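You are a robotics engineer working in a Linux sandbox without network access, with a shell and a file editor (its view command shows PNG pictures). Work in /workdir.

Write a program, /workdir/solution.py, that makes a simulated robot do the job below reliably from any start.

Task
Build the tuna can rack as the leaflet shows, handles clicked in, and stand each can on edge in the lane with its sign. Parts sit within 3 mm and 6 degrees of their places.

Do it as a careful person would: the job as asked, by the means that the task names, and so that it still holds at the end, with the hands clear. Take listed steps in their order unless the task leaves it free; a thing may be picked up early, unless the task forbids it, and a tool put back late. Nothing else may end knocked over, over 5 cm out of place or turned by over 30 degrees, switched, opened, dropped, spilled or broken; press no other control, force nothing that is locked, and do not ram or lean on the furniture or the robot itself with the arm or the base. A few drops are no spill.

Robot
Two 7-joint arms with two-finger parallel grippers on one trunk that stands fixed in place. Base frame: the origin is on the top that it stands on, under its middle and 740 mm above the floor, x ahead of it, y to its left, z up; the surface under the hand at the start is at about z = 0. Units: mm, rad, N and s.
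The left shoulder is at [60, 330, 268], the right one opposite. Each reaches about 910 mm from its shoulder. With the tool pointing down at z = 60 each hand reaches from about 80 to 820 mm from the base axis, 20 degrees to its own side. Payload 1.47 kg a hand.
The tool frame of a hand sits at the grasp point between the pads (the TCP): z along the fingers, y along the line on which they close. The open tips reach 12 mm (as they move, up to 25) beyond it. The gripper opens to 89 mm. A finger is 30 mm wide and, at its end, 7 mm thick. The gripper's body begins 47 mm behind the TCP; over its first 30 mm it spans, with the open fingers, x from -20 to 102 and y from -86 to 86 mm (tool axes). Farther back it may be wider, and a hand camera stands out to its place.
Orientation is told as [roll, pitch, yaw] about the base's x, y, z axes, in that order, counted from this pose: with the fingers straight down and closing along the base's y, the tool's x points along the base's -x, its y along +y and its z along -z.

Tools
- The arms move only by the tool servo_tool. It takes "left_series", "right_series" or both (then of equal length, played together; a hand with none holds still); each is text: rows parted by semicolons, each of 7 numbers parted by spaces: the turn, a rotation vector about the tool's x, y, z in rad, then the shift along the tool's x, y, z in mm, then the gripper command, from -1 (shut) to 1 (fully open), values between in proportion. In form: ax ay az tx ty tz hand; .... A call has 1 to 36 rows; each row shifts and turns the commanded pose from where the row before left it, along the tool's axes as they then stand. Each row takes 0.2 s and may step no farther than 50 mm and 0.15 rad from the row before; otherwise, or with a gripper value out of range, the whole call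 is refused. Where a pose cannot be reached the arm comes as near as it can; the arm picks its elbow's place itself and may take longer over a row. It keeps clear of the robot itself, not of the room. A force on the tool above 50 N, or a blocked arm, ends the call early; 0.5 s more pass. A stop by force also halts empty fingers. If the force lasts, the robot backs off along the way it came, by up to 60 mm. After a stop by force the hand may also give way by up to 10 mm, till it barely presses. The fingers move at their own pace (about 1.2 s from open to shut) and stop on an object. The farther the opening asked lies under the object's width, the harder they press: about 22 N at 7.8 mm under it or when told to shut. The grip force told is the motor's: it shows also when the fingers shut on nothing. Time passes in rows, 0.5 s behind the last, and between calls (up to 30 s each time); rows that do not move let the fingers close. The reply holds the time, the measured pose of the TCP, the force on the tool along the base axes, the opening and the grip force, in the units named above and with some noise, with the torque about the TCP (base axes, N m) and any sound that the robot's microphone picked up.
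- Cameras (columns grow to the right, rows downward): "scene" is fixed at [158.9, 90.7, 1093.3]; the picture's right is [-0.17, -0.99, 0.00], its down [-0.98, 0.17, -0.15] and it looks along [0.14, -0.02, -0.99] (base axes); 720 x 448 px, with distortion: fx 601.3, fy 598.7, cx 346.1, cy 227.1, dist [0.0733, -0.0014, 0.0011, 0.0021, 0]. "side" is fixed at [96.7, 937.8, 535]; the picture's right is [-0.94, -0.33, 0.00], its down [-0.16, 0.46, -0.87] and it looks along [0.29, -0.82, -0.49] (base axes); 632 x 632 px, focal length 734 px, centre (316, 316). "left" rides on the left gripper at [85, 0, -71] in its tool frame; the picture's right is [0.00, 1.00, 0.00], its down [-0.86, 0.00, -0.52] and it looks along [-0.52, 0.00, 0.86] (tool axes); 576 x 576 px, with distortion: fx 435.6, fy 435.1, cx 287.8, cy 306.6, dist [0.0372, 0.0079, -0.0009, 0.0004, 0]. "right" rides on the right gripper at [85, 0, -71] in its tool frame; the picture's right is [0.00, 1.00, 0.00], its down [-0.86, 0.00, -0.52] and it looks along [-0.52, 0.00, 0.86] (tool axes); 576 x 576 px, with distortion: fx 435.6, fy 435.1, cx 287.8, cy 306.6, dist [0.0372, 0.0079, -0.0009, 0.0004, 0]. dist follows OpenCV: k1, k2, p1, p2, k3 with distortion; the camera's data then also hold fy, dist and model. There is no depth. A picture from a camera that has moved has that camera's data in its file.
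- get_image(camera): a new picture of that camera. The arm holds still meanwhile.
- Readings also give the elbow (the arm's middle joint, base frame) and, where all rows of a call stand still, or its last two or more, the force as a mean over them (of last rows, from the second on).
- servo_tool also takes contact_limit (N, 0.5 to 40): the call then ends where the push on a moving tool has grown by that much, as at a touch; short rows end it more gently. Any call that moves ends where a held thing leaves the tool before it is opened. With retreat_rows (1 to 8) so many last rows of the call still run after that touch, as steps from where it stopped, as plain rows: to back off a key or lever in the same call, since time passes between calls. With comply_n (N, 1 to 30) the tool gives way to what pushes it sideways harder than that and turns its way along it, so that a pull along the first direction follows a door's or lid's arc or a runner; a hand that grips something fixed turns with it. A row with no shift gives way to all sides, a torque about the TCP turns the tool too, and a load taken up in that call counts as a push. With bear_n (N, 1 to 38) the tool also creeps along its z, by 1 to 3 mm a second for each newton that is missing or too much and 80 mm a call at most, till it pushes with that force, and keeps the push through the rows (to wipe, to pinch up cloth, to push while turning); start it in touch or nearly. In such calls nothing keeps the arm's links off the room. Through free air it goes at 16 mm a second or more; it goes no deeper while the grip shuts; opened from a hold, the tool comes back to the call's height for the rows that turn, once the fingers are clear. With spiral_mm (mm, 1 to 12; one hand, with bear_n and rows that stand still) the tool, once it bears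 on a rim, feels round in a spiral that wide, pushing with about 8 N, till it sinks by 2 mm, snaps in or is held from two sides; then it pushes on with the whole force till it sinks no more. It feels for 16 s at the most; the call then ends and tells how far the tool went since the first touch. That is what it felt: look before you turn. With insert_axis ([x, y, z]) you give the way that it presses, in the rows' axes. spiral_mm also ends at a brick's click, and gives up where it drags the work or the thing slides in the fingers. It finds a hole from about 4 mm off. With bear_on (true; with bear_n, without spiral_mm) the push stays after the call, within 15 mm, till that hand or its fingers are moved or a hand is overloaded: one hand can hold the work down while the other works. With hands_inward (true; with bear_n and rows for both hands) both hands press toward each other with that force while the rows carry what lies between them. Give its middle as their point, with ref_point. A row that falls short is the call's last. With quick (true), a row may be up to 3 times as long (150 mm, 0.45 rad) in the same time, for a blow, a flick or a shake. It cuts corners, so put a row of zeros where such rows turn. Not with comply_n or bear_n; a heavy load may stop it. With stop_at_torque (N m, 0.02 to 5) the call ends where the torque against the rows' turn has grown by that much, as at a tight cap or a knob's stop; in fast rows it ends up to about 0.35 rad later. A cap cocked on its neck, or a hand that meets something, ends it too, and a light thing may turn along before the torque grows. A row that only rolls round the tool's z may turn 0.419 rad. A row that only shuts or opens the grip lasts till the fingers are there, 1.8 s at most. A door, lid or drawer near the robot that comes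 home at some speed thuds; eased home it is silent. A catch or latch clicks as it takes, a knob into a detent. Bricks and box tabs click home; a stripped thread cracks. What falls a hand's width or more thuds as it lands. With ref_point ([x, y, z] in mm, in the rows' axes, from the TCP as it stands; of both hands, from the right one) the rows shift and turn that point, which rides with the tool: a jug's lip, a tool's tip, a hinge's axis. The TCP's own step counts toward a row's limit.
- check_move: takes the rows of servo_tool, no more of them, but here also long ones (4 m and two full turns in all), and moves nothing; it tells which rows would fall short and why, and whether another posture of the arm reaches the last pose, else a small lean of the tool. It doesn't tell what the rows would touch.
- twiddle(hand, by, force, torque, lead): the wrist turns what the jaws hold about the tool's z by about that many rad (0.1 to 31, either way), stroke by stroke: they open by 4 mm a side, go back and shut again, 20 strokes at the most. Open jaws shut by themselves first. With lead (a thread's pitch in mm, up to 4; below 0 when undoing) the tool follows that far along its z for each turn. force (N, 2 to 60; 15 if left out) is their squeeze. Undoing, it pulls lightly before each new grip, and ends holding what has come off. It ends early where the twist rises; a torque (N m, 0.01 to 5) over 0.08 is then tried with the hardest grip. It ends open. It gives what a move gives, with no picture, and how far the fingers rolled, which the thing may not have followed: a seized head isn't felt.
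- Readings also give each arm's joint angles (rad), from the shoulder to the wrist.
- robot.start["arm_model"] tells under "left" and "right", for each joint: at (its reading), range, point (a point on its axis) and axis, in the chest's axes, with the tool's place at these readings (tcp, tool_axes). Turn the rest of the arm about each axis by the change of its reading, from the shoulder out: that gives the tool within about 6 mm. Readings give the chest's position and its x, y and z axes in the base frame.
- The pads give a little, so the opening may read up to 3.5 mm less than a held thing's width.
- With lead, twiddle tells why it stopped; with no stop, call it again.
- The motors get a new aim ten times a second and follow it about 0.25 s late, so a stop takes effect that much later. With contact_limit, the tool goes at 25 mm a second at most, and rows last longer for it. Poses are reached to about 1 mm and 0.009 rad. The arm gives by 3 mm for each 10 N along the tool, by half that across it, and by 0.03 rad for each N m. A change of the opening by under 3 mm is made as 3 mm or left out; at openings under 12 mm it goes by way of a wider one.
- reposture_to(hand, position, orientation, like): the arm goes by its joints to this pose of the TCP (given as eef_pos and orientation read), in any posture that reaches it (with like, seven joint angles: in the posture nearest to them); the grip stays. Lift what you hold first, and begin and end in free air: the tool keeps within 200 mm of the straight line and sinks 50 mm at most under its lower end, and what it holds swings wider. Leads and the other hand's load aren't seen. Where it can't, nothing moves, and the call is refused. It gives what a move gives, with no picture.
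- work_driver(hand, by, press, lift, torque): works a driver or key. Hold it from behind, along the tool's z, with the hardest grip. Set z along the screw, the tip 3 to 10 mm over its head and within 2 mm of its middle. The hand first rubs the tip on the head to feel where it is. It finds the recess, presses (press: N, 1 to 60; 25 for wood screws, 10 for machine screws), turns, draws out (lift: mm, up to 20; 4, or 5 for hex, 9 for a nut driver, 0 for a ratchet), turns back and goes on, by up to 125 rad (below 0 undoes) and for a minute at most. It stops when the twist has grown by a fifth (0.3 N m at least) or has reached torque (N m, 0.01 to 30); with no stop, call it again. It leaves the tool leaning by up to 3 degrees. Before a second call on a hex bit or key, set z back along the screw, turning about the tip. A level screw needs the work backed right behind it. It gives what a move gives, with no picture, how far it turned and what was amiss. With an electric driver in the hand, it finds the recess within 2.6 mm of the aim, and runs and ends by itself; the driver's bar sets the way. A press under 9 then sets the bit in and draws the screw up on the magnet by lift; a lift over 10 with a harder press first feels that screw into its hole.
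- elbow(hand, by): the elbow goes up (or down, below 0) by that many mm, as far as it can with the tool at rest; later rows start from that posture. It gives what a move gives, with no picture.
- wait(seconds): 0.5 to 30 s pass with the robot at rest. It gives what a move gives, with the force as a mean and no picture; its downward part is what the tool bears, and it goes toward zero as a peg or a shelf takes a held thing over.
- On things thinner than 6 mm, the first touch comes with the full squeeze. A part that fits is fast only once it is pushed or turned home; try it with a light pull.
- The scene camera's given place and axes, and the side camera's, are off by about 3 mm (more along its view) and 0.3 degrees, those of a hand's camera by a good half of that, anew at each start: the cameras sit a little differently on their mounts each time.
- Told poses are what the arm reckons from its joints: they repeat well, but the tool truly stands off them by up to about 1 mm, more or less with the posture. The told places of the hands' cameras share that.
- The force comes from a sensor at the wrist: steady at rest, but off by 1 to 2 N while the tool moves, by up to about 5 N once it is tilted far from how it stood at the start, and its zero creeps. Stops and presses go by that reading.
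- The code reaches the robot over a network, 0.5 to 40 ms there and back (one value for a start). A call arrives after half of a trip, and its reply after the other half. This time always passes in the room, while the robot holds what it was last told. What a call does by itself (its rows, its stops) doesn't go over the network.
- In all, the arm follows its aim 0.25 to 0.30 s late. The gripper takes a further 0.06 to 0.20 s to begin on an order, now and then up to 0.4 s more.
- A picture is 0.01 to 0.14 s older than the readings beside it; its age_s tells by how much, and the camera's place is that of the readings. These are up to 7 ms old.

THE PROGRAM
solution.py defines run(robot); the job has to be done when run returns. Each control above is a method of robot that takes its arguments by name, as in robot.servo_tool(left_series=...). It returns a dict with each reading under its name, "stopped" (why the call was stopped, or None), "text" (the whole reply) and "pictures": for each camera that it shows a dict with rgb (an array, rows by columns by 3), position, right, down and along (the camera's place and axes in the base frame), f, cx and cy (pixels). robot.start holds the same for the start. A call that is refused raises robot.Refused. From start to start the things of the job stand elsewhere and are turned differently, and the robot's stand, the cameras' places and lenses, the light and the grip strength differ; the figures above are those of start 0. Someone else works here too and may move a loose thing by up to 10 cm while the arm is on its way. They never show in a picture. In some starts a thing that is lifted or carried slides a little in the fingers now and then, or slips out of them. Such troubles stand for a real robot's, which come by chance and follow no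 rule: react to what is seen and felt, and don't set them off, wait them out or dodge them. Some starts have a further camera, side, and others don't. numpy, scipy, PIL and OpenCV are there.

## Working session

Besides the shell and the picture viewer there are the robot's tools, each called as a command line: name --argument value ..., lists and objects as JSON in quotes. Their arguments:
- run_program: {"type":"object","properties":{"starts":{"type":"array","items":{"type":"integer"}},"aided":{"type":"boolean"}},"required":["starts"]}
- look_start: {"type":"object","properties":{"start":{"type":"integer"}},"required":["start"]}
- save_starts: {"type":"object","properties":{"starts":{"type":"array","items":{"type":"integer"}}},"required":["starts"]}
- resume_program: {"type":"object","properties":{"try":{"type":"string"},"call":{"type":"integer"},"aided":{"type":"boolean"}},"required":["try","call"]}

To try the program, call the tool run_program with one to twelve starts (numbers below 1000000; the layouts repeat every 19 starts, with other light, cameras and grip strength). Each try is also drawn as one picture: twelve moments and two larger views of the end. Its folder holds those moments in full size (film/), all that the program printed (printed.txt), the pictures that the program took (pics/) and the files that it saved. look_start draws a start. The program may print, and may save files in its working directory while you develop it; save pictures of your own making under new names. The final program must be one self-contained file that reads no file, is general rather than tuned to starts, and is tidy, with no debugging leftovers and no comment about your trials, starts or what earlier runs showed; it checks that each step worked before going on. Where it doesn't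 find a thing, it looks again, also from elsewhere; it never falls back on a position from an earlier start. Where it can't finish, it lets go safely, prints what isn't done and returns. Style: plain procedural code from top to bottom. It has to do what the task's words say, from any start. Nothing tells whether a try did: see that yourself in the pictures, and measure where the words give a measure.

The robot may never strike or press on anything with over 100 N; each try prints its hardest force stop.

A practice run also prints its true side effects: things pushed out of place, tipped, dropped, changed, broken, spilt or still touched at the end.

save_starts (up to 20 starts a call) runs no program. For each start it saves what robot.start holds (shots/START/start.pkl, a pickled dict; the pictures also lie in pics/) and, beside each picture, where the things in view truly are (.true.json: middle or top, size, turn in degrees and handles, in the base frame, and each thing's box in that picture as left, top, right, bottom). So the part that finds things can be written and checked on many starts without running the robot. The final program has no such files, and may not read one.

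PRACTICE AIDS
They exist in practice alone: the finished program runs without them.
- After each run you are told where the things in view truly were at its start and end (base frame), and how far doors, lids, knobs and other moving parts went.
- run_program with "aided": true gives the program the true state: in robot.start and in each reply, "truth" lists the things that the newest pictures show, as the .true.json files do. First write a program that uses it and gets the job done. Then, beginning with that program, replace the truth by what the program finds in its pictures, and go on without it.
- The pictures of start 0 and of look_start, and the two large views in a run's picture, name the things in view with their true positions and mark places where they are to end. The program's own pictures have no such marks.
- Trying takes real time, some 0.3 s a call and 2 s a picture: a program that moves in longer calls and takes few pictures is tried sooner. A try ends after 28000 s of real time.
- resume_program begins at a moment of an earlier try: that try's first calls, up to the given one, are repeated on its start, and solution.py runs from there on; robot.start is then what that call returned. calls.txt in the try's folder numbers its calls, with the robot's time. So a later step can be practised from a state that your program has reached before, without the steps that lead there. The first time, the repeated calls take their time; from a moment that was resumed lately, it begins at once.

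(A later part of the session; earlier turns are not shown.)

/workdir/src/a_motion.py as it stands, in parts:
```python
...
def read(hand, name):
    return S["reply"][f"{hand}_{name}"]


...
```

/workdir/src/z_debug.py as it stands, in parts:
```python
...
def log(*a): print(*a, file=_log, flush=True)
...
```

View /workdir/tmp/m.png

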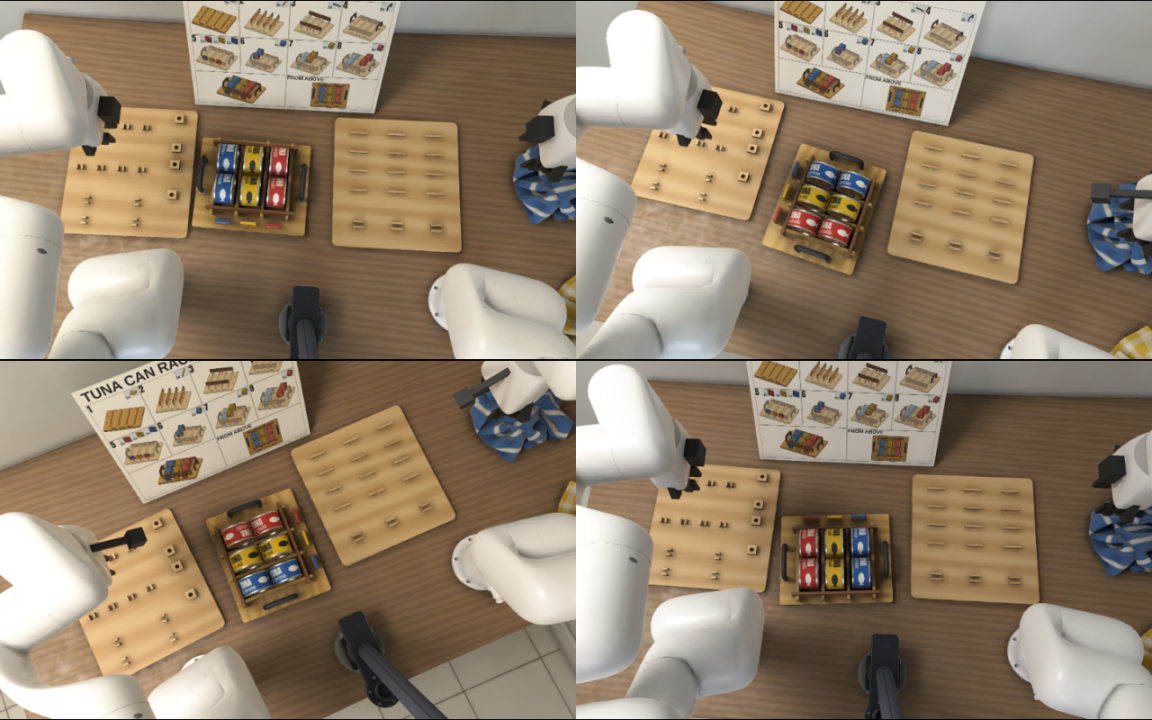

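```bash
cd /workdir; cat > tmp/fails.py <<'EOF'
import sys,re
for d in sys.argv[1:]:
    L=open(d+'/log.txt').read().split('\n')
    for i,l in enumerate(L):
        if '-> False' in l:
            j=max(k for k in range(i) if 'INSERT' in L[k]); k=max(k for k in range(j) if ' held ' in L[k])
            print('==',d,L[j]); print(L[k][:130]); print(L[k+1][:130])
            rows=L[j+1:i]
            for r in rows[:int(__import__('os').environ.get('N',12))]:
                r=re.sub(r"off \[[^]]*\]|w \d.*?(?=\{|$)|'contact_limit': ",'',r); print(r[:120])
EOF
N=14 python3 tmp/fails.py runs/018_start20 runs/018_start23
```

```text
== runs/018_start20   INSERT sign
  held sign [-0.2 0.4 -41.0 | -0 0 -0] moved [0.1 0.4 -0.0 | -0 0 -0] share 0.51 truth-est -0.2 -1.2 0.2 yaw -0.0 tilt 0
  base [292.5 119.5 14.2 | -2 3 -1596] moved [-2.1 0.0 0.0 | -2 3 -9] share 0.70 truth-est -0.5 -0.5 -0.2 yaw 0.4 tilt 0
   t542.2 r  rel [3.5 0.2 13.6 | 4 -145 -1]  F 0.2 0.0 1.2 T 0.02 0.01 0.01 {15}  
   t543.9 r  rel [2.8 0.4 6.9 | 4 -143 -1]  F -0.1 0.1 1.4 T 0.01 -0.03 0.01 {4} TOUCH 
   t544.6 r  rel [2.1 -0.0 11.2 | 4 -143 -1]  F 0.0 0.3 0.8 T -0.03 -0.01 0.01 
   t545.5 r  rel [2.8 0.4 14.1 | 4 -143 -1]  F 0.3 0.2 0.9 T -0.01 0.03 0.01 {15}  
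   t547.2 r  rel [2.9 0.3 6.8 | 4 -143 -1]  F 0.0 0.0 1.4 T 0.03 -0.01 0.02 {4} TOUCH 
   t548.0 r  rel [2.1 0.2 10.4 | 4 -143 -1]  F 0.1 0.4 0.8 T -0.04 0.0 0.01 
   t548.7 r  rel [2.5 0.2 14.8 | 4 -143 -1]  F -0.2 0.5 0.9 T -0.05 -0.05 0.01 {15}  
   t550.6 r  rel [2.4 -0.4 6.6 | 4 -143 -1]  F 0.3 0.4 1.4 T -0.01 0.01 0.01 {4} TOUCH 
   t551.4 r  rel [1.7 -0.5 10.3 | 4 -143 -1]  F 0.1 -0.1 1.0 T 0.03 0.0 0.01 
   t552.1 r  rel [2.8 -0.3 14.3 | 4 -143 -1]  F 0.1 0.2 1.1 T -0.01 -0.01 0.01 {15}  
   t553.8 r  rel [2.4 0.5 6.6 | 4 -143 -1]  F 0.1 0.6 1.9 T 0.0 0.02 0.0 {4} TOUCH 
   t554.6 r  rel [2.2 0.1 10.1 | 4 -143 -1]  F 0.2 0.2 1.0 T -0.01 0.02 0.01 
   t555.4 r  rel [3.1 1.2 14.4 | 4 -143 -1]  F 0.2 0.2 0.8 T -0.02 0.02 0.0 {15}  
   t556.9 r  rel [2.6 0.9 10.4 | 4 -143 -1]  F -0.4 0.1 1.2 T -0.01 0.02 0.02 {4} TOUCH 
== runs/018_start23   INSERT panel
  held panel [5.2 0.9 -43.7 | -1 0 -0] moved [0.2 0.9 0.0 | -1 0 -0] share 0.48 truth-est -1.8 -0.2 0.6 yaw 0.2 tilt 0
  base [292.4 154.2 14.3 | 2 3 2990] moved [-0.4 2.4 0.2 | 2 3 -6] share 0.79 truth-est -0.5 -1.0 -0.3 yaw -0.3 tilt 0
   t126.0 l  rel [1.9 0.1 14.9 | -3 -35 -1]  F -0.3 0.5 -0.7 T -0.07 -0.05 0.0 {15}  
   t127.6 l  rel [1.8 -0.1 10.1 | -3 -35 -1]  F -0.5 0.6 -0.2 T -0.01 -0.05 -0.01 {4} TOUCH 
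   t128.3 l  rel [1.7 -0.3 14.1 | -3 -35 -1]  F -0.7 0.1 -0.3 T -0.01 -0.11 0.0 
   t129.0 l  rel [1.9 0.0 15.4 | -3 -35 -1]  F -0.4 0.4 -0.5 T -0.06 -0.06 0.0 {15}  
   t130.5 l  rel [1.6 0.8 10.0 | -3 -35 -1]  F -0.5 1.0 0.8 T -0.1 -0.06 0.0 {4} TOUCH 
   t131.2 l  rel [1.7 0.7 14.5 | -3 -35 -1]  F -0.3 0.1 -0.5 T -0.01 -0.05 0.0 
   t132.0 l  rel [1.4 -0.8 15.6 | -3 -35 -1]  F -0.6 0.4 -0.6 T -0.05 -0.08 0.0 {15}  
   t133.6 l  rel [1.3 -0.6 9.9 | -1 -33 -5]  F -1.3 1.2 1.1 T -0.05 -0.01 -0.08 {4} TOUCH 
   t134.4 l  rel [1.7 -0.7 14.5 | -3 -35 -1]  F -0.4 0.0 -0.3 T 0.0 -0.06 0.0 
   t135.1 l  rel [1.1 0.3 15.5 | -3 -35 -1]  F -0.5 0.0 -0.4 T 0.0 -0.07 -0.01 {15}  
   t136.7 l  rel [1.9 0.2 9.9 | -3 -35 -1]  F -0.4 0.0 -0.6 T 0.01 -0.07 0.0 {4} TOUCH 
   t137.4 l  rel [0.9 -0.3 13.5 | -3 -35 -1]  F -0.6 0.4 -0.4 T -0.06 -0.09 0.0 
   t138.1 l  rel [1.6 1.5 15.2 | -3 -35 -1]  F -0.7 0.2 -0.4 T -0.02 -0.11 0.01 {15}  
   t139.6 l  rel [1.7 0.8 9.9 | -3 -33 -1]  F -0.3 0.7 0.4 T -0.11 -0.05 0.01 {4} TOUCH 
== runs/018_start23   INSERT rail
  held rail [1.0 0.4 -38.4 | -0 0 0] moved [-6.1 0.4 0.0 | -0 0 0] share 0.54 truth-est 5.3 -0.2 0.0 yaw 0.3 tilt 0
  base [291.5 151.2 13.8 | 2 -3 3005] moved [0.3 1.3 -0.1 | 2 -3 10] share 0.83 truth-est -0.4 -0.9 0.2 yaw -0.2 tilt 0
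   t230.7 l  rel [-0.2 -0.3 45.3 | -0 3 2]  F -0.1 -0.1 0.1 T 0.02 -0.03 0.0 {15}  
   t231.4 l  rel [-0.2 -0.3 45.5 | -0 3 2]  F -0.2 0.0 0.1 T 0.01 -0.04 0.0 
   t235.6 l  rel [-0.2 0.0 14.2 | -0 0 -0]  F -0.2 -0.5 0.2 T 0.05 0.01 -0.04 {3} TOUCH 
   t236.4 l  rel [-0.1 0.0 17.0 | -0 4 2]  F -0.4 -0.3 -0.5 T 0.01 -0.03 -0.02 
   t237.1 l  rel [0.9 -0.2 17.2 | 2 3 -0]  F -0.5 -1.4 -0.6 T -0.06 -0.09 -0.05 
   t238.4 l  rel [0.8 0.1 14.2 | -0 2 -0]  F -0.1 -0.1 0.5 T 0.01 0.01 -0.03 {3} TOUCH 
   t239.1 l  rel [0.8 -0.0 16.9 | -0 3 2]  F -0.6 -0.1 -0.4 T 0.0 -0.09 -0.01 
   t239.8 l  rel [-1.5 0.1 17.2 | -0 3 2]  F -0.4 0.3 -0.6 T -0.05 -0.07 0.0 
   t241.1 l  rel [-1.0 -0.1 13.8 | -0 2 -0]  F -0.2 0.1 0.5 T -0.04 0.03 -0.02 {3} TOUCH 
   t241.8 l  rel [-1.2 0.2 17.5 | 2 3 2]  F -0.8 0.0 -0.7 T 0.0 -0.13 -0.01 
   t242.6 l  rel [1.7 -0.1 17.5 | 2 3 1]  F -0.3 -0.7 -0.3 T -0.02 -0.07 -0.05 
   t243.8 l  rel [1.4 0.0 14.2 | -0 1 1]  F -0.1 0.3 0.5 T -0.04 -0.01 -0.03 {3} TOUCH 
   t244.6 l  rel [1.4 -0.0 16.9 | -0 3 3]  F -0.7 -0.2 -0.3 T 0.01 -0.09 -0.01 
   t245.3 l  rel [-1.9 -0.0 17.0 | 2 4 -0]  F -0.5 -0.4 -0.1 T -0.02 -0.08 -0.04 
== runs/018_start23   INSERT rail
  held rail [1.6 0.5 -38.6 | -0 0 -0] moved [-5.5 0.5 0.0 | -0 0 -0] share 0.50 truth-est 5.4 -1.0 0.4 yaw -0.2 tilt 0
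  base [291.4 151.7 14.1 | 5 -2 3005] moved [-0.1 -0.2 0.2 | 5 -2 -1] share 0.86 truth-est -0.6 -0.4 -0.1 yaw -0.2 tilt 0
   t300.9 l  rel [0.3 -0.5 45.1 | 2 0 -1]  F -0.2 -0.2 -0.1 T 0.04 -0.04 0.0 {15}  
   t301.6 l  rel [0.1 -0.4 45.2 | 3 0 -1]  F -0.3 -0.3 -0.1 T 0.05 -0.05 0.0 
   t304.5 l  rel [-0.2 -0.2 26.9 | 3 0 -1]  F -0.5 -0.3 -0.5 T 0.04 -0.07 0.0 {3} TOUCH 
   t305.7 l  rel [-0.1 -0.5 45.5 | 3 0 -1]  F -0.4 0.0 -0.1 T 0.01 -0.05 -0.01 {15}  
   t306.4 l  rel [0.8 0.1 45.7 | 3 0 -1]  F -0.8 -0.2 -0.3 T 0.03 -0.11 0.0 
   t310.7 l  rel [0.6 -0.1 13.4 | 3 0 -1]  F -0.5 0.0 0.5 T 0.01 -0.09 0.0 {3} TOUCH 
   t311.4 l  rel [0.8 -0.1 16.7 | 3 0 -1]  F -0.6 0.2 -0.1 T -0.02 -0.09 -0.01 
   t312.1 l  rel [1.9 0.1 16.6 | 2 0 -1]  F -0.4 0.5 -0.6 T -0.04 -0.07 0.0 
   t313.4 l  rel [1.6 0.2 13.4 | 3 0 -1]  F -0.7 0.1 0.0 T -0.01 -0.11 0.01 {3} TOUCH 
   t314.1 l  rel [1.7 0.1 16.3 | 3 0 -1]  F -0.6 -0.3 -0.1 T 0.05 -0.09 -0.01 
   t314.9 l  rel [-0.6 0.4 17.1 | 3 0 -1]  F -0.1 0.0 0.0 T 0.1 -0.04 -0.04 
   t316.1 l  rel [0.1 -0.2 13.5 | 3 0 -1]  F -0.1 0.0 0.5 T 0.03 -0.01 0.0 {3} TOUCH 
   t316.8 l  rel [0.3 -0.2 16.6 | 3 0 -1]  F -0.4 -0.2 -0.3 T 0.03 -0.05 -0.01 
   t317.6 l  rel [2.6 -0.2 16.5 | 3 0 -1]  F 0.0 -0.2 -0.3 T 0.02 -0.01 0.0 
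```

```bash
cd /workdir; cat > tmp/shares.py <<'EOF'
import sys,re,collections,numpy as np
B=collections.defaultdict(list);H=collections.defaultdict(list);G=collections.defaultdict(list);E=collections.defaultdict(list);P=collections.defaultdict(list)
for d in sys.argv[1:]:
    L=open(d+'/log.txt').read().split('\n')
    for i,l in enumerate(L):
        m=re.match(r'  (held|sight) (\w+) .*share ([\d.]+)',l)
        if not m: continue
        k=m[2]; e=re.search(r'truth-est (\S+) (\S+) (\S+)',l)
        if m[1]=='held':
            H[k].append(float(m[3])); s=re.search(r'share ([\d.]+)',L[i+1])
            if s: B[k].append(float(s[1]))
            if e: E[k].append([float(x) for x in e.groups()])
        else:
            G[k].append(float(m[3]))
            if e: P[k].append([float(x) for x in e.groups()])
for k in G:
    q=lambda a:np.percentile(a,[0,10,50,100]).round(2) if len(a) else ''
    print(k,len(G[k]),'pick',q(G[k]),'held',q(H[k]),'base',q(B[k]))
    if len(E[k]): print('    pick err',np.mean(P[k],0).round(1),np.std(P[k],0).round(1),np.abs(P[k]).max(0),'held err',np.mean(E[k],0).round(1),np.std(E[k],0).round(1),np.abs(E[k]).max(0))
EOF
python3 tmp/shares.py runs/018_start*; grep -h "found" runs/018_start2[06]/log.txt | cut -c1-150; for s in 20 23 26 33 37; do grep -c "look" runs/018_start$s/log.txt; done;  awk '/^PICK 15/,0' runs/018_start20/log.txt | sed -e 's/off \[[^]]*\]//' | cut -c1-150 | tail -n 24
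```

```text
panel 21 pick [0.69 0.7  0.73 0.76] held [0.39 0.46 0.51 0.62] base [0.71 0.73 0.79 0.95]
    pick err [-0.4  0.6 -0.1] [0.6 1.  0.2] [1.5 2.1 0.5] held err [-0.4  0.3  0.1] [0.7 0.7 0.3] [1.8 1.5 0.7]
rail 14 pick [0.09 0.11 0.52 0.66] held [0.43 0.45 0.55 0.62] base [0.75 0.76 0.84 0.87]
    pick err [25.6 -3.1 -0. ] [48.6 32.3  0.2] [119.4  82.    0.4] held err [ 1.5 -0.4 -0.1] [1.9 0.4 0.4] [5.4 1.  1. ]
handle 10 pick [0.51 0.51 0.56 0.61] held [0.25 0.25 0.31 0.45] base [0.56 0.6  0.68 0.73]
sign 15 pick [0.56 0.58 0.66 0.89] held [0.41 0.5  0.64 0.88] base [0.59 0.6  0.66 0.78]
    pick err [-0.3 -0.2  0.2] [0.7 0.6 0.1] [1.9 1.  0.4] held err [-0.9  0.4  0. ] [0.5 0.8 0.4] [1.6 1.7 1.1]
can 30 pick [0.59 0.65 0.71 0.79] held [0.27 0.34 0.45 0.77] base [0.4  0.44 0.52 0.75]
    pick err [ 0.6 -0.1 -1.1] [0.8 0.7 0.2] [2.1 2.1 1.5] held err [ 0.  -0.3 -0.2] [1.1 0.5 0.7] [2.2 1.2 4.8]
  found panel None [364.3 374.7 10.0 | 0 0 -2] [364.3 419.8 10.0 | 0 0 -3] [364.4 464.8 10.0 | 0 0 -1] [364.5 509.8 10.0 | 0 0 -1]
  found rail None [194.2 430.0 10.0 | 0 0 1569] [355.9 514.3 10.0 | 0 0 3141] [355.4 371.0 10.0 | 0 0 -1]
  found rail None [327.2 197.6 10.0 | 0 0 1] [239.5 429.8 10.0 | 0 0 1569]
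  found handle dark [404.3 299.4 11.5 | 0 0 -1] [294.3 299.7 11.5 | 0 0 -3]
  found sign blue [215.7 -200.2 10.0 | 0 0 1558]
  found sign yellow [215.3 -284.9 10.0 | 0 0 1566]
  found sign red [215.9 -115.0 10.0 | 0 0 1565]
  found can blue [316.6 -115.2 10.0 | 0 0 -4] [406.4 -285.7 10.0 | 0 0 0]
  found can yellow [316.4 -200.4 10.0 | 0 0 3137] [408.2 -115.3 10.0 | 0 0 -3116]
  found can red [315.9 -285.5 10.0 | 0 0 -8] [406.7 -200.6 10.0 | 0 0 3135]
  found panel None [348.9 412.0 10.0 | 0 0 52] [346.3 457.0 10.0 | 0 0 54] [351.3 367.0 10.0 | 0 0 53]
  found panel None
  found panel None [344.1 501.8 10.0 | 0 0 53]
  found rail None [178.3 412.4 10.0 | 0 0 1623] [223.2 414.8 10.0 | 0 0 1623]
  found rail None [178.5 412.9 10.0 | 0 0 1623]
  found handle dark [395.4 294.0 11.5 | 0 0 54] [285.2 288.1 11.5 | 0 0 53]
  found sign blue [222.6 -187.0 10.0 | 0 0 1589]
  found sign yellow [222.8 -272.0 10.0 | 0 0 1575]
  found sign red [222.2 -102.4 10.0 | 0 0 1569]
  found can blue [322.9 -101.6 10.0 | 0 0 1] [413.8 -271.6 10.0 | 0 0 1]
  found can yellow [413.1 -101.5 10.0 | 0 0 -9] [323.3 -185.3 10.0 | 0 0 -3128]
  found can red [323.5 -271.8 10.0 | 0 0 -1] [413.3 -186.4 10.0 | 0 0 3141]
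60
52
54
53
58
   t766.8 r [345.6 93.7 300.1 | 0 -4 2672]  F 0.0 0.2 -0.4 T -0.04 -0.02 0.0 w 38.1 23.5   
  look v059 right put can
  base [292.4 122.1 14.2 | 13 -4 -1609] moved [-0.5 0.1 0.2 | 13 -4 -4] share 0.54 truth-est 0.1 -0.5 -0.2 yaw 0.2 tilt 0
  base [315.8 121.2 14.0 | -5 1 1532] moved [-0.4 0.5 0.0 | -5 1 -4] share 0.44 truth-est -0.1 23.8 0.1 yaw 0.2 tilt 0
  base [356.8 144.1 14.3 | -4 3 -25] moved [0.6 -1.4 0.3 | -4 3 -25] share 0.18 truth-est -64.3 -23.7 -0.6 yaw 89.4 tilt 0
  base [290.3 67.5 14.6 | 14 13 -1611] moved [-2.0 -0.1 0.6 | 14 13 -5] share 0.32 truth-est -54.4 -0.6 -1.3 yaw 0.3 tilt 0
  base [395.0 143.1 13.3 | 0 5 -10] moved [-1.3 -2.5 -0.7 | 0 5 -10] share 0.18 truth-est -102.7 -22.1 0.2 yaw 88.6 tilt 0
  base [361.9 145.1 11.8 | 1 16 -13] moved [-2.4 -0.5 -2.2 | 1 16 -13] share 0.16 truth-est -69.5 -24.0 1.1 yaw 88.7 tilt 0
  base [369.8 143.0 16.0 | -7 -0 -32] moved [-2.5 -2.5 2.0 | -7 -0 -32] share 0.22 truth-est -77.1 -23.4 -2.2 yaw 89.8 tilt 0
  base [290.7 73.1 14.5 | 18 -1 -1610] moved [2.4 0.5 0.5 | 18 -1 -4] share 0.25 truth-est -48.9 -0.7 -0.5 yaw 0.3 tilt 0
   t770.6 r rp [267.5 66.9 170.0 | 0 0 3103] [0.951, 0.0, 0.14, 2.215, -0.002, 0.93, 1.131]  w 38.1 
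   t771.8 r [267.5 67.1 163.8 | 5 -2 3101]  F 0.0 0.4 -0.4 T -0.06 -0.02 0.01 w 38.1 23.0   
  look v060 right put can
  held can [0.1 0.6 -68.1 | -1 0 -1] moved [0.4 0.6 0.0 | -1 0 -1] share 0.38 truth-est 1.3 -0.6 0.3 yaw 11.4 tilt 90
  base [294.3 121.7 14.6 | 1 0 -1610] moved [0.3 1.9 0.6 | 1 0 -1] share 0.43 truth-est -0.2 -2.4 -0.6 yaw 0.3 tilt 0
   t772.7 r [270.0 67.3 164.2 | 5 -2 3101]  F 0.3 0.1 -0.6 T -0.03 0.04 0.01 w 38.1 23.2   
  INSERT can
   t778.0 r  rel [-0.9 -0.8 -0.7 | 2 0 -2]  F 0.2 0.4 0.5 T -0.01 0.0 0.01 w 38.1 23.6 {'contact_limit': 4} TOUCH 
  -> True
   t779.0 r [269.6 66.9 82.3 | 3 0 3101]  F 0.2 0.6 0.8 T -0.1 0.02 0.01 w 43.2 0.0   
   t780.1 r [269.5 67.0 112.1 | 3 0 3100]  F 0.4 0.3 0.4 T -0.05 0.04 0.0 w 43.2 0.1   
   t781.1 r [269.6 67.3 170.1 | 2 0 3101]  F 0.0 0.3 0.5 T -0.05 -0.02 0.01 w 43.2 0.1   
   t783.2 r rp [330.0 -380.0 250.0 | 0 0 1571] [-0.197, -0.714, 0.01, 2.585, 0.007, 1.267, 1.379]  w 43.2 
   t784.4 r [330.3 -379.8 250.2 | -3 2 1572]  F 0.3 0.3 0.6 T -0.05 0.03 0.01 w 43.2 0.1   
```

```bash
cd /workdir; ls; ls src runs keep; wc -l src/*.py; cat mk.sh; cat src/a_motion.py
```

```text
__pycache__
dev.py
ex1.py
ex2.py
ex3.py
ex4.py
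fitlib.py
keep
kin.py
lib0.py
lib1.py
mk.sh
mont.py
pics
runs
shots
solution.py
src
start0
tmp
vis.py
keep:
src_018

runs:
002_start1
003_start1
004_start1
005_start1
006_start1
007_start1
008_start23
008_start26
008_start29
009_start23
010_start20
010_start21
010_start23
010_start26
011_start26
012_start26
013_start20
013_start21
013_start23
013_start26
014_start21
015_start21
016_start21
017_start20
018_start20
018_start23
018_start26
018_start29
018_start33
018_start37

src:
a_motion.py
b_shapes.py
c_vision.py
collect.py
d_search.py
e_job.py
ex5.py
ex6.py
ex7.py
z_debug.py
  197 src/a_motion.py
  140 src/b_shapes.py
  178 src/c_vision.py
   42 src/collect.py
  108 src/d_search.py
  323 src/e_job.py
   51 src/ex5.py
   38 src/ex6.py
   28 src/ex7.py
   71 src/z_debug.py
 1176 total
cd /workdir/src; cat [a-e]_*.py z_debug.py $1 > ../solution.py; python3 -m py_compile ../solution.py
"""Builds the tuna can rack from its leaflet and stands the cans in their lanes.

Poses are 4 x 4 matrices in mm. A hand's frame is its tool frame with z turned
up, so its camera rides on its -x side. A part's frame lies in the middle of its
underside, x along it, y through it; the base's lies in the middle of its top.
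"""
import cv2
import numpy as np
from numpy.linalg import inv, norm
from scipy import fft
from scipy.optimize import least_squares
from scipy.spatial.transform import Rotation

S = {}
TOOL = np.diag([-1.0, 1.0, -1.0, 1.0])
SIDE = {"left": 1, "right": -1}
OPEN = 89.0
TRAVEL_Z = 170.0


class GiveUp(Exception):
    """A step could not be done."""


class Lost(Exception):
    """The part has left the fingers."""


# ---------------------------------------------------------------- poses

def pose(x=0.0, y=0.0, z=0.0, roll=0.0, pitch=0.0, yaw=0.0):
    matrix = np.eye(4)
    matrix[:3, :3] = Rotation.from_euler("xyz", [roll, pitch, yaw]).as_matrix()
    matrix[:3, 3] = x, y, z
    return matrix


def numbers(matrix):
    return np.r_[matrix[:3, 3], Rotation.from_matrix(matrix[:3, :3]).as_euler("xyz")]


def level(matrix, z=None):
    x, y, height, _, _, yaw = numbers(matrix)
    return pose(x, y, height if z is None else z, yaw=yaw)


def carry(matrix, points):
    return np.asarray(points, float) @ matrix[:3, :3].T + matrix[:3, 3]


def between(start, goal, share):
    change = inv(start) @ goal
    change[:3, :3] = (Rotation.from_matrix(change[:3, :3]) ** share).as_matrix()
    change[:3, 3] *= share
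    return start @ change


def apart(one, other):
    return norm(one[:2, 3] - other[:2, 3])


HALF_TURN = pose(yaw=np.pi)


# ---------------------------------------------------------------- arms

def read(hand, name):
    return S["reply"][f"{hand}_{name}"]


def where(hand):
    return pose(*read(hand, "eef_pos"), *read(hand, "orientation"))


def hear(hand, reply):
    """Keep a reply, and notice if the load has gone."""
    S["reply"] = reply
    if S["load"] and hand == S["working"] and read(hand, "gripper_width") < S["load"] - 4:
        S["load"], S["aim"][hand] = None, where(hand)
        raise Lost


def move(hand, goal=None, width=None, step=45.0, rest=0, **options):
    """Servo straight to a pose. True if the move was not stopped."""
    start = S["aim"][hand]
    goal = start if goal is None else goal
    if width is not None:
        S["grip"][hand] = width / (OPEN / 2) - 1
    change = inv(start) @ goal
    turn = Rotation.from_matrix(change[:3, :3]).as_rotvec()
    count = int(np.clip(np.ceil(max(norm(change[:3, 3]) / step, norm(turn) / 0.14)), 1, 36 - rest))
    flip = np.diag(TOOL)[:3]
    rows = [np.r_[flip * turn, flip * Rotation.from_rotvec(-turn * i / count).apply(change[:3, 3])] / count
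            for i in range(count)] + [np.zeros(6)] * rest
    text = "; ".join(" ".join(f"{value:.6f}" for value in [*row, S["grip"][hand]]) for row in rows)
    hear(hand, S["robot"].servo_tool(**{f"{hand}_series": text}, **options))
    S["aim"][hand] = goal
    if S["reply"]["stopped"]:
        way = goal[:3, 3] - start[:3, 3]
        share = (where(hand)[:3, 3] - start[:3, 3]) @ way / max(way @ way, 1.0)
        reached = between(start, goal, share)
        S["aim"][hand] = reached if norm((where(hand) - reached)[:3, 3]) < 1.5 else where(hand)
    return not S["reply"]["stopped"]


def rise(hand, z):
    """Go straight up to a height, unless the hand is there already."""
    if where(hand)[2, 3] < z - 2:
        move(hand, level(S["aim"][hand], z))


def forward(hand, joints):
    """The hand's pose at these joint angles, with the joints' places and axes."""
    model = S["robot"].start["arm_model"][hand]
    chain = pose(*S["robot"].start["chest position"])
    points, axes = [], []
    for point, axis, angle in zip(np.array(model["point"]), np.array(model["axis"]), joints - model["at"]):
        points.append(carry(chain, point))
        axes.append(chain[:3, :3] @ axis)
        link = np.eye(4)
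        link[:3, :3] = Rotation.from_rotvec(axis * angle).as_matrix()
        link[:3, 3] = point - link[:3, :3] @ point
        chain = chain @ link
    tool = pose(*model["tcp"])
    tool[:3, :3] = np.array(model["tool_axes"]).T
    return chain @ tool @ TOOL, np.array(points), np.array(axes)


def solve_joints(hand, goal, joints, fixed):
    """Joint angles for a pose, one joint kept as given, and their room to the limits."""
    joints = np.array(joints, float)
    free = np.arange(7) != fixed
    for _ in range(40):
        got, points, axes = forward(hand, joints)
        error = np.r_[(goal - got)[:3, 3] / 300, Rotation.from_matrix(goal[:3, :3] @ got[:3, :3].T).as_rotvec()]
        if norm(error) < 1e-3:
            break
        jacobian = np.vstack([np.cross(axes, got[:3, 3] - points).T / 300, axes.T])[:, free]
        change = np.linalg.solve(jacobian.T @ jacobian + 1e-4 * np.eye(6), jacobian.T @ error)
        joints[free] += change * min(1.0, 0.4 / np.abs(change).max())
    joints[6] = (joints[6] + np.pi) % (2 * np.pi) - np.pi
    low, high = np.array(S["robot"].start["arm_model"][hand]["range"]).T
    room = np.minimum(joints - low, high - joints) - [0, 0, 0, 0, 0, 0, 0.15]
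    return joints, room.min() if norm(error) < 1e-3 else -1.0


def bearing(hand, place):
    """The direction from the arm's shoulder to a pose."""
    shoulder = S["robot"].start["arm_model"][hand]["point"][0]
    return np.arctan2(place[1, 3] - shoulder[1], place[0, 3] - shoulder[0])


def reposture(hand, goal, joints):
    """Go to a pose by the joints, in shorter legs where the arm finds no way. True if the hand got there."""
    start, done = np.array(read(hand, "joint angles")), 0.0
    while done < 1:
        for leg in (1, 0.5, 0.33, 0.2, 0.12, 0.08, 0.04):
            share = min(done + leg, 1)
            via = start + (joints - start) * share
            place = goal if share == 1 else forward(hand, via)[0]
            x, y, z, *angles = map(float, numbers(place))
            try:
                hear(hand, S["robot"].reposture_to(hand=hand, position=[x, y, z], orientation=angles,
                                                   like=via.tolist()))
                break
            except S["robot"].Refused:
                pass
        else:
            return False
        if S["reply"]["stopped"]:
            S["aim"][hand] = where(hand)
            return False
        S["aim"][hand], done = place, share
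    return True


def travel(hand, goals, z):
    """Go to a height over whichever of these poses suits the arm best, and return that pose.

    Close to its shoulder the arm needs its wrist turned over; with a load it avoids changing that.
    """
    choices = []
    for goal in goals:
        swing = -SIDE[hand] * bearing(hand, goal)
        for seed, fixed in (([swing, -0.3, 0, 2.5, 0, 1, 0], 2), ([swing + 0.9, -0.4, -0.9, 2.7, 2.6, -0.7, 0], 4)):
            joints, room = solve_joints(hand, goal, seed, fixed)
            way = np.abs(joints - read(hand, "joint angles"))
            flips = way[4] > 1.5
            cost = way.max() + 0.2 * way.sum() + 20 * max(0.25 - room, 0) + 10 * (flips if S["load"] else fixed == 4)
            if room > 0.06:
                choices.append((cost, goal, joints, fixed, TRAVEL_Z + 30 * flips))
    for _, goal, joints, fixed, height in sorted(choices, key=lambda choice: choice[0]):
        rise(hand, height)
        for over in (level(goal, max(z, height)), level(goal, 150)):
            if reposture(hand, over, solve_joints(hand, over, joints, fixed)[0]) and move(hand, level(goal, z), rest=2):
                return goal
    raise GiveUp(f"the {hand} arm cannot get to {goals[0][:3, 3].round()}")
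```

```bash
cd /workdir; cat src/b_shapes.py src/c_vision.py
```

```text
# ---------------------------------------------------------------- shapes
# A shape is a table of edge points. A row holds the point, the edge's direction, the normals of the two
# faces that meet there, a radius (for the outline of something round, whose axis the point lies on)
# and whether the second face looks to the darker side (1), to the lighter (-1) or to either (0).

UP = (0.0, 0.0, 1.0)
NONE = (0.0, 0.0, 0.0)


def edge(start, end, first=NONE, second=NONE, radius=0.0, dark=0):
    start, way = np.array(start, float), np.subtract(end, start)
    length = norm(way)
    count = max(3, int(length / 4)) if length > 4 else 1
    rim = min(0.5, 1.5 / length)
    return [[*(start + share * way), *(way / length), *first, *second, radius, dark]
            for share in np.linspace(rim, 1 - rim, count)]


def opening(corners, dark=1):
    """The rim of an opening in the base's top, corners counter-clockwise."""
    rows = []
    for (x0, y0), (x1, y1) in zip(corners, np.roll(corners, -1, 0)):
        inward = np.array([y0 - y1, x1 - x0, 0]) / np.hypot(x1 - x0, y1 - y0)
        rows += edge((x0, y0, 0), (x1, y1, 0), UP, inward, dark=dark)
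    return rows


def oblong(x, y, length, width):
    return [(x + a * length / 2, y + b * width / 2) for a, b in ((-1, -1), (1, -1), (1, 1), (-1, 1))]


def arc(x, y, radius, first, last, count):
    angles = np.radians(np.linspace(first, last, count))
    return list(zip(x + radius * np.cos(angles), y + radius * np.sin(angles)))


def base_shape():
    rows = opening(oblong(0, 0, 250, 208)[::-1], dark=0)
    for x in PANEL_X:
        rows += opening(oblong(x, MIDDLE_Y, 7, 173))
    for x in LANE_X.values():
        rows += opening(oblong(x, SIGN_Y, 35, 7))
    for x in HANDLE_X:
        for y in (MIDDLE_Y - 35, MIDDLE_Y + 35):
            rows += opening(arc(x, y, 4.6, 0, 337.5, 16))
    return np.array(rows)


def plate_shape(half):
    """A 6 mm plate from the +x half of its outline, going round from the underside to the top."""
    corners = np.array(half + [(-x, z) for x, z in half[::-1]], float)
    ways = np.roll(corners, -1, 0) - corners
    normals = np.c_[ways[:, 1], 0 * ways[:, 0], -ways[:, 0]] / norm(ways, axis=1)[:, None]
    rows = []
    for i, ((x, z), (dx, dz)) in enumerate(zip(corners, ways)):
        if np.hypot(dx, dz) > 4:
            for y in (-3, 3):
                rows += edge((x, y, z), (x + dx, y, z + dz), normals[i], (0, y / 3, 0))
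        if np.cross(normals[i], normals[i - 1])[1] > 0 and z > 0:
            rows += edge((x, -3, z), (x, 3, z), normals[i], normals[i - 1]) * 2
    return np.array(rows)


def handle_shape():
    half = [(35, HANDLE_FOOT)] + arc(35 - HANDLE_BEND, HANDLE_BAR - HANDLE_BEND, HANDLE_BEND, 0, 90, 7)
    line = half + [(-x, z) for x, z in half[::-1]]
    rows = []
    for side in (-1, 1):
        for (x0, z0), (x1, z1) in zip(line, line[1:]):
            rows += edge((x0, 0, z0), (x1, 0, z1), radius=side * HANDLE_TUBE, dark=1)
        for end in (-1, 1):
            x, z = end * (35 - HANDLE_BEND), HANDLE_BAR - HANDLE_BEND
            rows += edge((x, -1, z), (x, 1, z), (end, 0, 1), radius=side * (HANDLE_BEND + HANDLE_TUBE), dark=1) * 4
        ring = arc(35 * side, 0, HANDLE_TUBE, 0, 360, 37)
        for (x0, y0), (x1, y1) in zip(ring, ring[1:]):
            outward = np.array([y1 - y0, x0 - x1, 0]) / np.hypot(x1 - x0, y1 - y0)
            rows += edge((x0, y0, HANDLE_FOOT), (x1, y1, HANDLE_FOOT), outward, outward, dark=-1)
    return np.array(rows)


def can_shape():
    rows = [row for side in (-1, 1) for row in edge((0, -15, 33), (0, 15, 33), radius=side * 32.5) * 3]
    ring = arc(0, 33, 32.7, 0, 360, 55)
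    for (x0, z0), (x1, z1) in zip(ring, ring[1:]):
        outward = np.array([x0 + x1, 0, z0 + z1 - 66]) / 65.4
        for y in (-CAN_LABEL, CAN_LABEL):
            rows += edge((x0, y, z0), (x1, y, z1), outward, outward)
    return np.array(rows)


MIDDLE_Y, SIGN_Y = 12.0, -90.0
PANEL_X = (-82.5, -27.5, 27.5, 82.5)
HANDLE_X = (-111.0, 111.0)
LANE_X = {"blue": -55.0, "yellow": 0.0, "red": 55.0}
HANDLE_FOOT, HANDLE_BAR, HANDLE_BEND, HANDLE_TUBE = 14.0, 51.0, 11.0, 5.9
CAN_LABEL = 16.0
BASE_TOP, TRAY_TOP = 14.0, 10.0

SHAPE = {
    "base": base_shape(),
    "panel": plate_shape([(86, 0)] + arc(83, 37, 3, 0, 90, 4) + [
        (79.5, 40), (78, 38.5), (78, 24), (71, 24), (71, 38.5), (69.5, 40)]),
    "rail": plate_shape([(24, 0), (24, 14), (31, 14), (31, 0), (79, 0), (79, 14), (86, 14), (86, 0),
                         (95, 0), (95, 34)]),
    "sign": plate_shape([(17, 0), (17, 36)]),
    "handle": handle_shape(),
    "can": can_shape(),
}
SIZE = {"base": (250, 208, -14), "panel": (172, 6, 40), "rail": (190, 6, 34), "sign": (34, 6, 36),
        "handle": (83, 13, HANDLE_BAR + HANDLE_TUBE), "can": (66, 38, 66)}


def block(kind, place):
    """The box round a part, as its middle's pose and its half sizes with a margin."""
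    return place @ pose(z=SIZE[kind][2] / 2), np.abs(SIZE[kind]) / 2 + 1.2


def shifted(shape, place):
    moved = shape.copy()
    moved[:, :12] = (shape[:, :12].reshape(-1, 3) @ place[:3, :3].T).reshape(-1, 12)
    moved[:, :3] += place[:3, 3]
    return moved


def model(parts):
    """The edges and boxes of some parts, given as kind and pose, that make one thing."""
    blocks = [block(kind, place) for kind, place in parts]
    tables = []
    for i, (kind, place) in enumerate(parts):
        table = shifted(SHAPE[kind], place)
        for middle, half in blocks[:i] + blocks[i + 1:]:
            table = table[(np.abs(carry(inv(middle), table[:, :3])) > half).any(1)]
        tables.append(table)
    return np.vstack(tables), blocks


def alone(kind):
    return model([(kind, pose())])


# ---------------------------------------------------------------- seeing

def grain_of(image):
    """Across which direction the picture changes at each pixel, as cosine and sine of twice its angle."""
    field = ((cv2.Sobel(image, -1, 1, 0, ksize=1) + 1j * cv2.Sobel(image, -1, 0, 1, ksize=1)) ** 2).sum(2)
    field /= np.abs(field) + 250
    return np.dstack([field.real, field.imag]).astype(np.float32)


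def make_view(hand, picture, at, width):
    """A picture with its camera's pose and the boxes round the fingers that show in it."""
    camera = pose(*picture["position"])
    axes = np.array([picture["right"], picture["down"], picture["along"]], float).T
    camera[:3, :3] = Rotation.from_matrix(axes).as_matrix()
    tip = np.interp(width, [0, 46, 70, 89], [25.5, 24, 19.5, 13])
    fingers = []
    for side in (-1, 1):
        fingers.append((at @ pose(0, side * (width / 2 + 8), 35 - tip), np.array([16.5, 9, 36.5])))
        fingers.append((at @ pose(0, side * (width / 2 + 46), 66 - tip), np.array([22, 44, 37])))
    image = cv2.GaussianBlur(picture["rgb"].astype(np.float32), (0, 0), 0.7)
    return dict(picture, image=image, grain=cv2.GaussianBlur(grain_of(image), (0, 0), 0.6), hand=at,
                told=camera, camera=camera @ S["mount"][hand], blocks=fingers)


def look(hand):
    picture = S["robot"].get_image(camera=hand)["pictures"][hand]
    return make_view(hand, picture, where(hand), read(hand, "gripper_width"))


def past(view, kind, place):
    """The view without what a part hides."""
    return dict(view, blocks=[*view["blocks"], block(kind, place)])


def project(view, points):
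    local = carry(inv(view["camera"]), points)
    x, y = np.moveaxis(local[..., :2] / np.maximum(local[..., 2:], 1), -1, 0)
    k1, k2, p1, p2, k3 = view.get("dist", np.zeros(5))
    r2 = np.minimum(x * x + y * y, 3)
    swell = 1 + r2 * (k1 + r2 * (k2 + r2 * k3))
    return np.stack([view["cx"] + view["f"] * (x * swell + 2 * p1 * x * y + p2 * (r2 + 2 * x * x)),
                     view["cy"] + view.get("fy", view["f"]) * (y * swell + 2 * p2 * x * y + p1 * (r2 + 2 * y * y))], -1)


def sample(image, pixels):
    flat = pixels.astype(np.float32).reshape(len(pixels), -1, 2)
    values = cv2.remap(image, flat[..., 0], flat[..., 1], cv2.INTER_LINEAR, borderMode=cv2.BORDER_REPLICATE)
    return values.reshape(pixels.shape[:-1] + image.shape[2:])


def unit(vectors):
    return vectors / (norm(vectors, axis=-1, keepdims=True) + 1e-9)


def dot(one, other):
    return (one * other).sum(-1)


def in_sight(view, points, blocks=()):
    """Which points lie in the picture with no finger or box in front of them."""
    pixels = project(view, points)
    seen = ((pixels > 4) & (pixels < np.array(view["image"].shape[1::-1]) - 5)).all(-1)
    for i, (middle, half) in enumerate([*view["blocks"], *blocks]):
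        start = carry(inv(middle), points)
        ray = carry(inv(middle), view["camera"][:3, 3]) - start + 1e-9
        low, high = (-half - start) / ray, (half - start) / ray
        enters, leaves = np.minimum(low, high).max(-1), np.maximum(low, high).min(-1)
        seen &= (enters > leaves) | ((leaves if i < len(view["blocks"]) else enters) < 0)
    return seen


def visible_edges(view, thing, place):
    """The edge points of a thing that show: place, direction and darker side in its own frame."""
    table, blocks = thing
    points, ways, radius = table[:, :3], table[:, 3:6], table[:, 12:13]
    eye = carry(inv(place), view["camera"][:3, 3])
    ray = eye - points
    ray -= ways * dot(ray, ways)[:, None]
    lean = np.clip(radius / norm(ray, axis=1, keepdims=True), -1, 1)
    offset = radius * (np.sqrt(1 - lean ** 2) * np.cross(ways, unit(ray)) + lean * unit(ray))
    points = points + offset
    faces = dot(table[:, 6:12].reshape(-1, 2, 3), unit(ray)[:, None])
    smooth = np.abs(dot(table[:, 6:9], table[:, 9:12]) - 0.87) < 0.1
    shows = np.where(smooth, faces.prod(1) < 0, faces.max(1) > 0.15)
    outline = (np.abs(dot(unit(eye - points), ways)) < 0.9) & (dot(unit(offset), table[:, 6:9]) > -0.01)
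    shows = np.where(radius[:, 0] == 0, shows, outline)
    shows &= in_sight(view, carry(place, points), [(place @ middle, half) for middle, half in blocks])
    darker = (table[:, 9:12] - unit(offset)) * table[:, 13:]
    return points[shows], ways[shows], darker[shows]


def find_edges(view, thing, place, reach):
    """Look across each edge for the picture's own edge, so many pixels to either side."""
    points, ways, darker = visible_edges(view, thing, place)
    if len(points) == 0:
        return points, np.zeros((0, 2)), np.zeros((0, 2)), np.zeros(0)
    pixels = project(view, carry(place, points))
    along = unit(project(view, carry(place, points + 0.1 * ways)) - pixels)
    across = along[:, ::-1] * [-1, 1]
    sign = np.sign(dot(project(view, carry(place, points + 0.1 * darker)) - pixels, across))
    marks = steps(reach + 1, 0.5)
    line = pixels[:, None] + marks[:, None] * across[:, None]
    profile = sum(sample(view["image"], line + shift * along[:, None]) for shift in (-1, 0, 1)) / 3
    slope = profile[:, 2:] - profile[:, :-2]
    slope = np.where(sign[:, None] == 0, norm(slope, axis=2) / 1.5, -sign[:, None] * slope[..., :2].mean(2))
    before, peak, after = slope[:, :-2], slope[:, 1:-1], slope[:, 2:]
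    merit = np.sqrt(np.maximum(peak, 0)) * (peak >= before) * (peak >= after) * np.exp(-(marks[2:-2] / reach) ** 2)
    best = np.arange(len(points)), merit.argmax(1)
    offset = marks[2:-2][best[1]] + 0.25 * ((before - after) / np.minimum(before - 2 * peak + after, -1e-3))[best]
    strength = np.where(merit[best] > 0, peak[best], 0)
    return points, pixels + offset.clip(-reach, reach)[:, None] * across, across, strength ** 2 / (strength ** 2 + 16)


def comb(views, thing, guess, **ranges):
    """Of a grid of small changes to a guess, the pose whose edges match the pictures best, and how well."""
    axes = [ranges.get(name, [0.0]) for name in ("x", "y", "z", "roll", "pitch", "yaw")]
    changes = np.stack(np.meshgrid(*axes), -1).reshape(-1, 6)
    turns = Rotation.from_euler("xyz", changes[:, 3:]).as_matrix().transpose(0, 2, 1)
    total, count = np.zeros(len(changes)), 10
    for view in views:
        points, ways, _ = visible_edges(view, thing, guess)
        if len(points):
            along = unit(project(view, carry(guess, points + 0.1 * ways)) - project(view, carry(guess, points)))
            wanted = np.c_[along[:, 1] ** 2 - along[:, 0] ** 2, -2 * along[:, 0] * along[:, 1]]
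            pixels = project(view, carry(guess, points @ turns + changes[:, None, :3]))
            total += dot(sample(view["grain"], pixels), wanted).sum(1)
            count += len(points)
    return guess @ pose(*changes[total.argmax()]), total.max() / count


def steps(reach, step):
    return np.arange(-reach, reach + step / 2, step)


def fit(views, thing, guess, freedom, reaches=(10, 6, 4, 2.5, 2.5)):
    """The pose near a guess at which a thing's edges meet the pictures', and the share that do.

    freedom is how far the guess may be off along and about the thing's own axes.
    """
    change, prior, share = np.zeros(6), 1 / np.square(freedom), 0.0
    nudges = np.diag([0.01, 0.01, 0.01, 1e-4, 1e-4, 1e-4])
    for reach in reaches:
        found = [find_edges(view, thing, guess @ pose(*change), reach) for view in views]
        trust = np.concatenate([edges[3] for edges in found])
        if len(trust) < 12:
            return guess, 0.0

        def misses(change):
            place = guess @ pose(*change)
            return np.concatenate([dot(project(view, carry(place, points)) - pixels, across)
                                   for view, (points, pixels, across, _) in zip(views, found)])

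        miss = misses(change)
        jacobian = np.array([(misses(change + nudge) - miss) / nudge.max() for nudge in nudges])
        for _ in range(5):
            weighted = jacobian * trust / (1 + (4 * miss / reach) ** 2)
            update = -np.linalg.solve(weighted @ jacobian.T + np.diag(prior), weighted @ miss + prior * change)
            change, miss = change + update, miss + update @ jacobian
        share = np.mean(trust * np.exp(-(miss / 0.9) ** 2))
    return guess @ pose(*change), share


def mount_error(views, sightings):
    """How a hand's camera sits on its mount, from the base as seen with the hand turned about one axis.

    Also gives the base's pose and by how much the views still disagree.
    """
    def misses(values):
        mount, base = pose(*values[:6]), sightings[0] @ pose(*values[6:])
        views_apart = [numbers(inv(base) @ view["told"] @ mount @ inv(view["camera"]) @ seen)
                       / [0.3, 0.3, 0.3, 0.002, 0.002, 0.002] for view, seen in zip(views, sightings)]
        on_table = (numbers(base)[2:5] - [BASE_TOP, 0, 0]) / [0.5, 0.003, 0.003]
        return np.r_[values[:6] / [2, 2, 3, 0.004, 0.004, 0.004], on_table, np.ravel(views_apart)]

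    solved = least_squares(misses, np.zeros(12))
    return pose(*solved.x[:6]), sightings[0] @ pose(*solved.x[6:]), np.abs(solved.fun[9:]).max()
```

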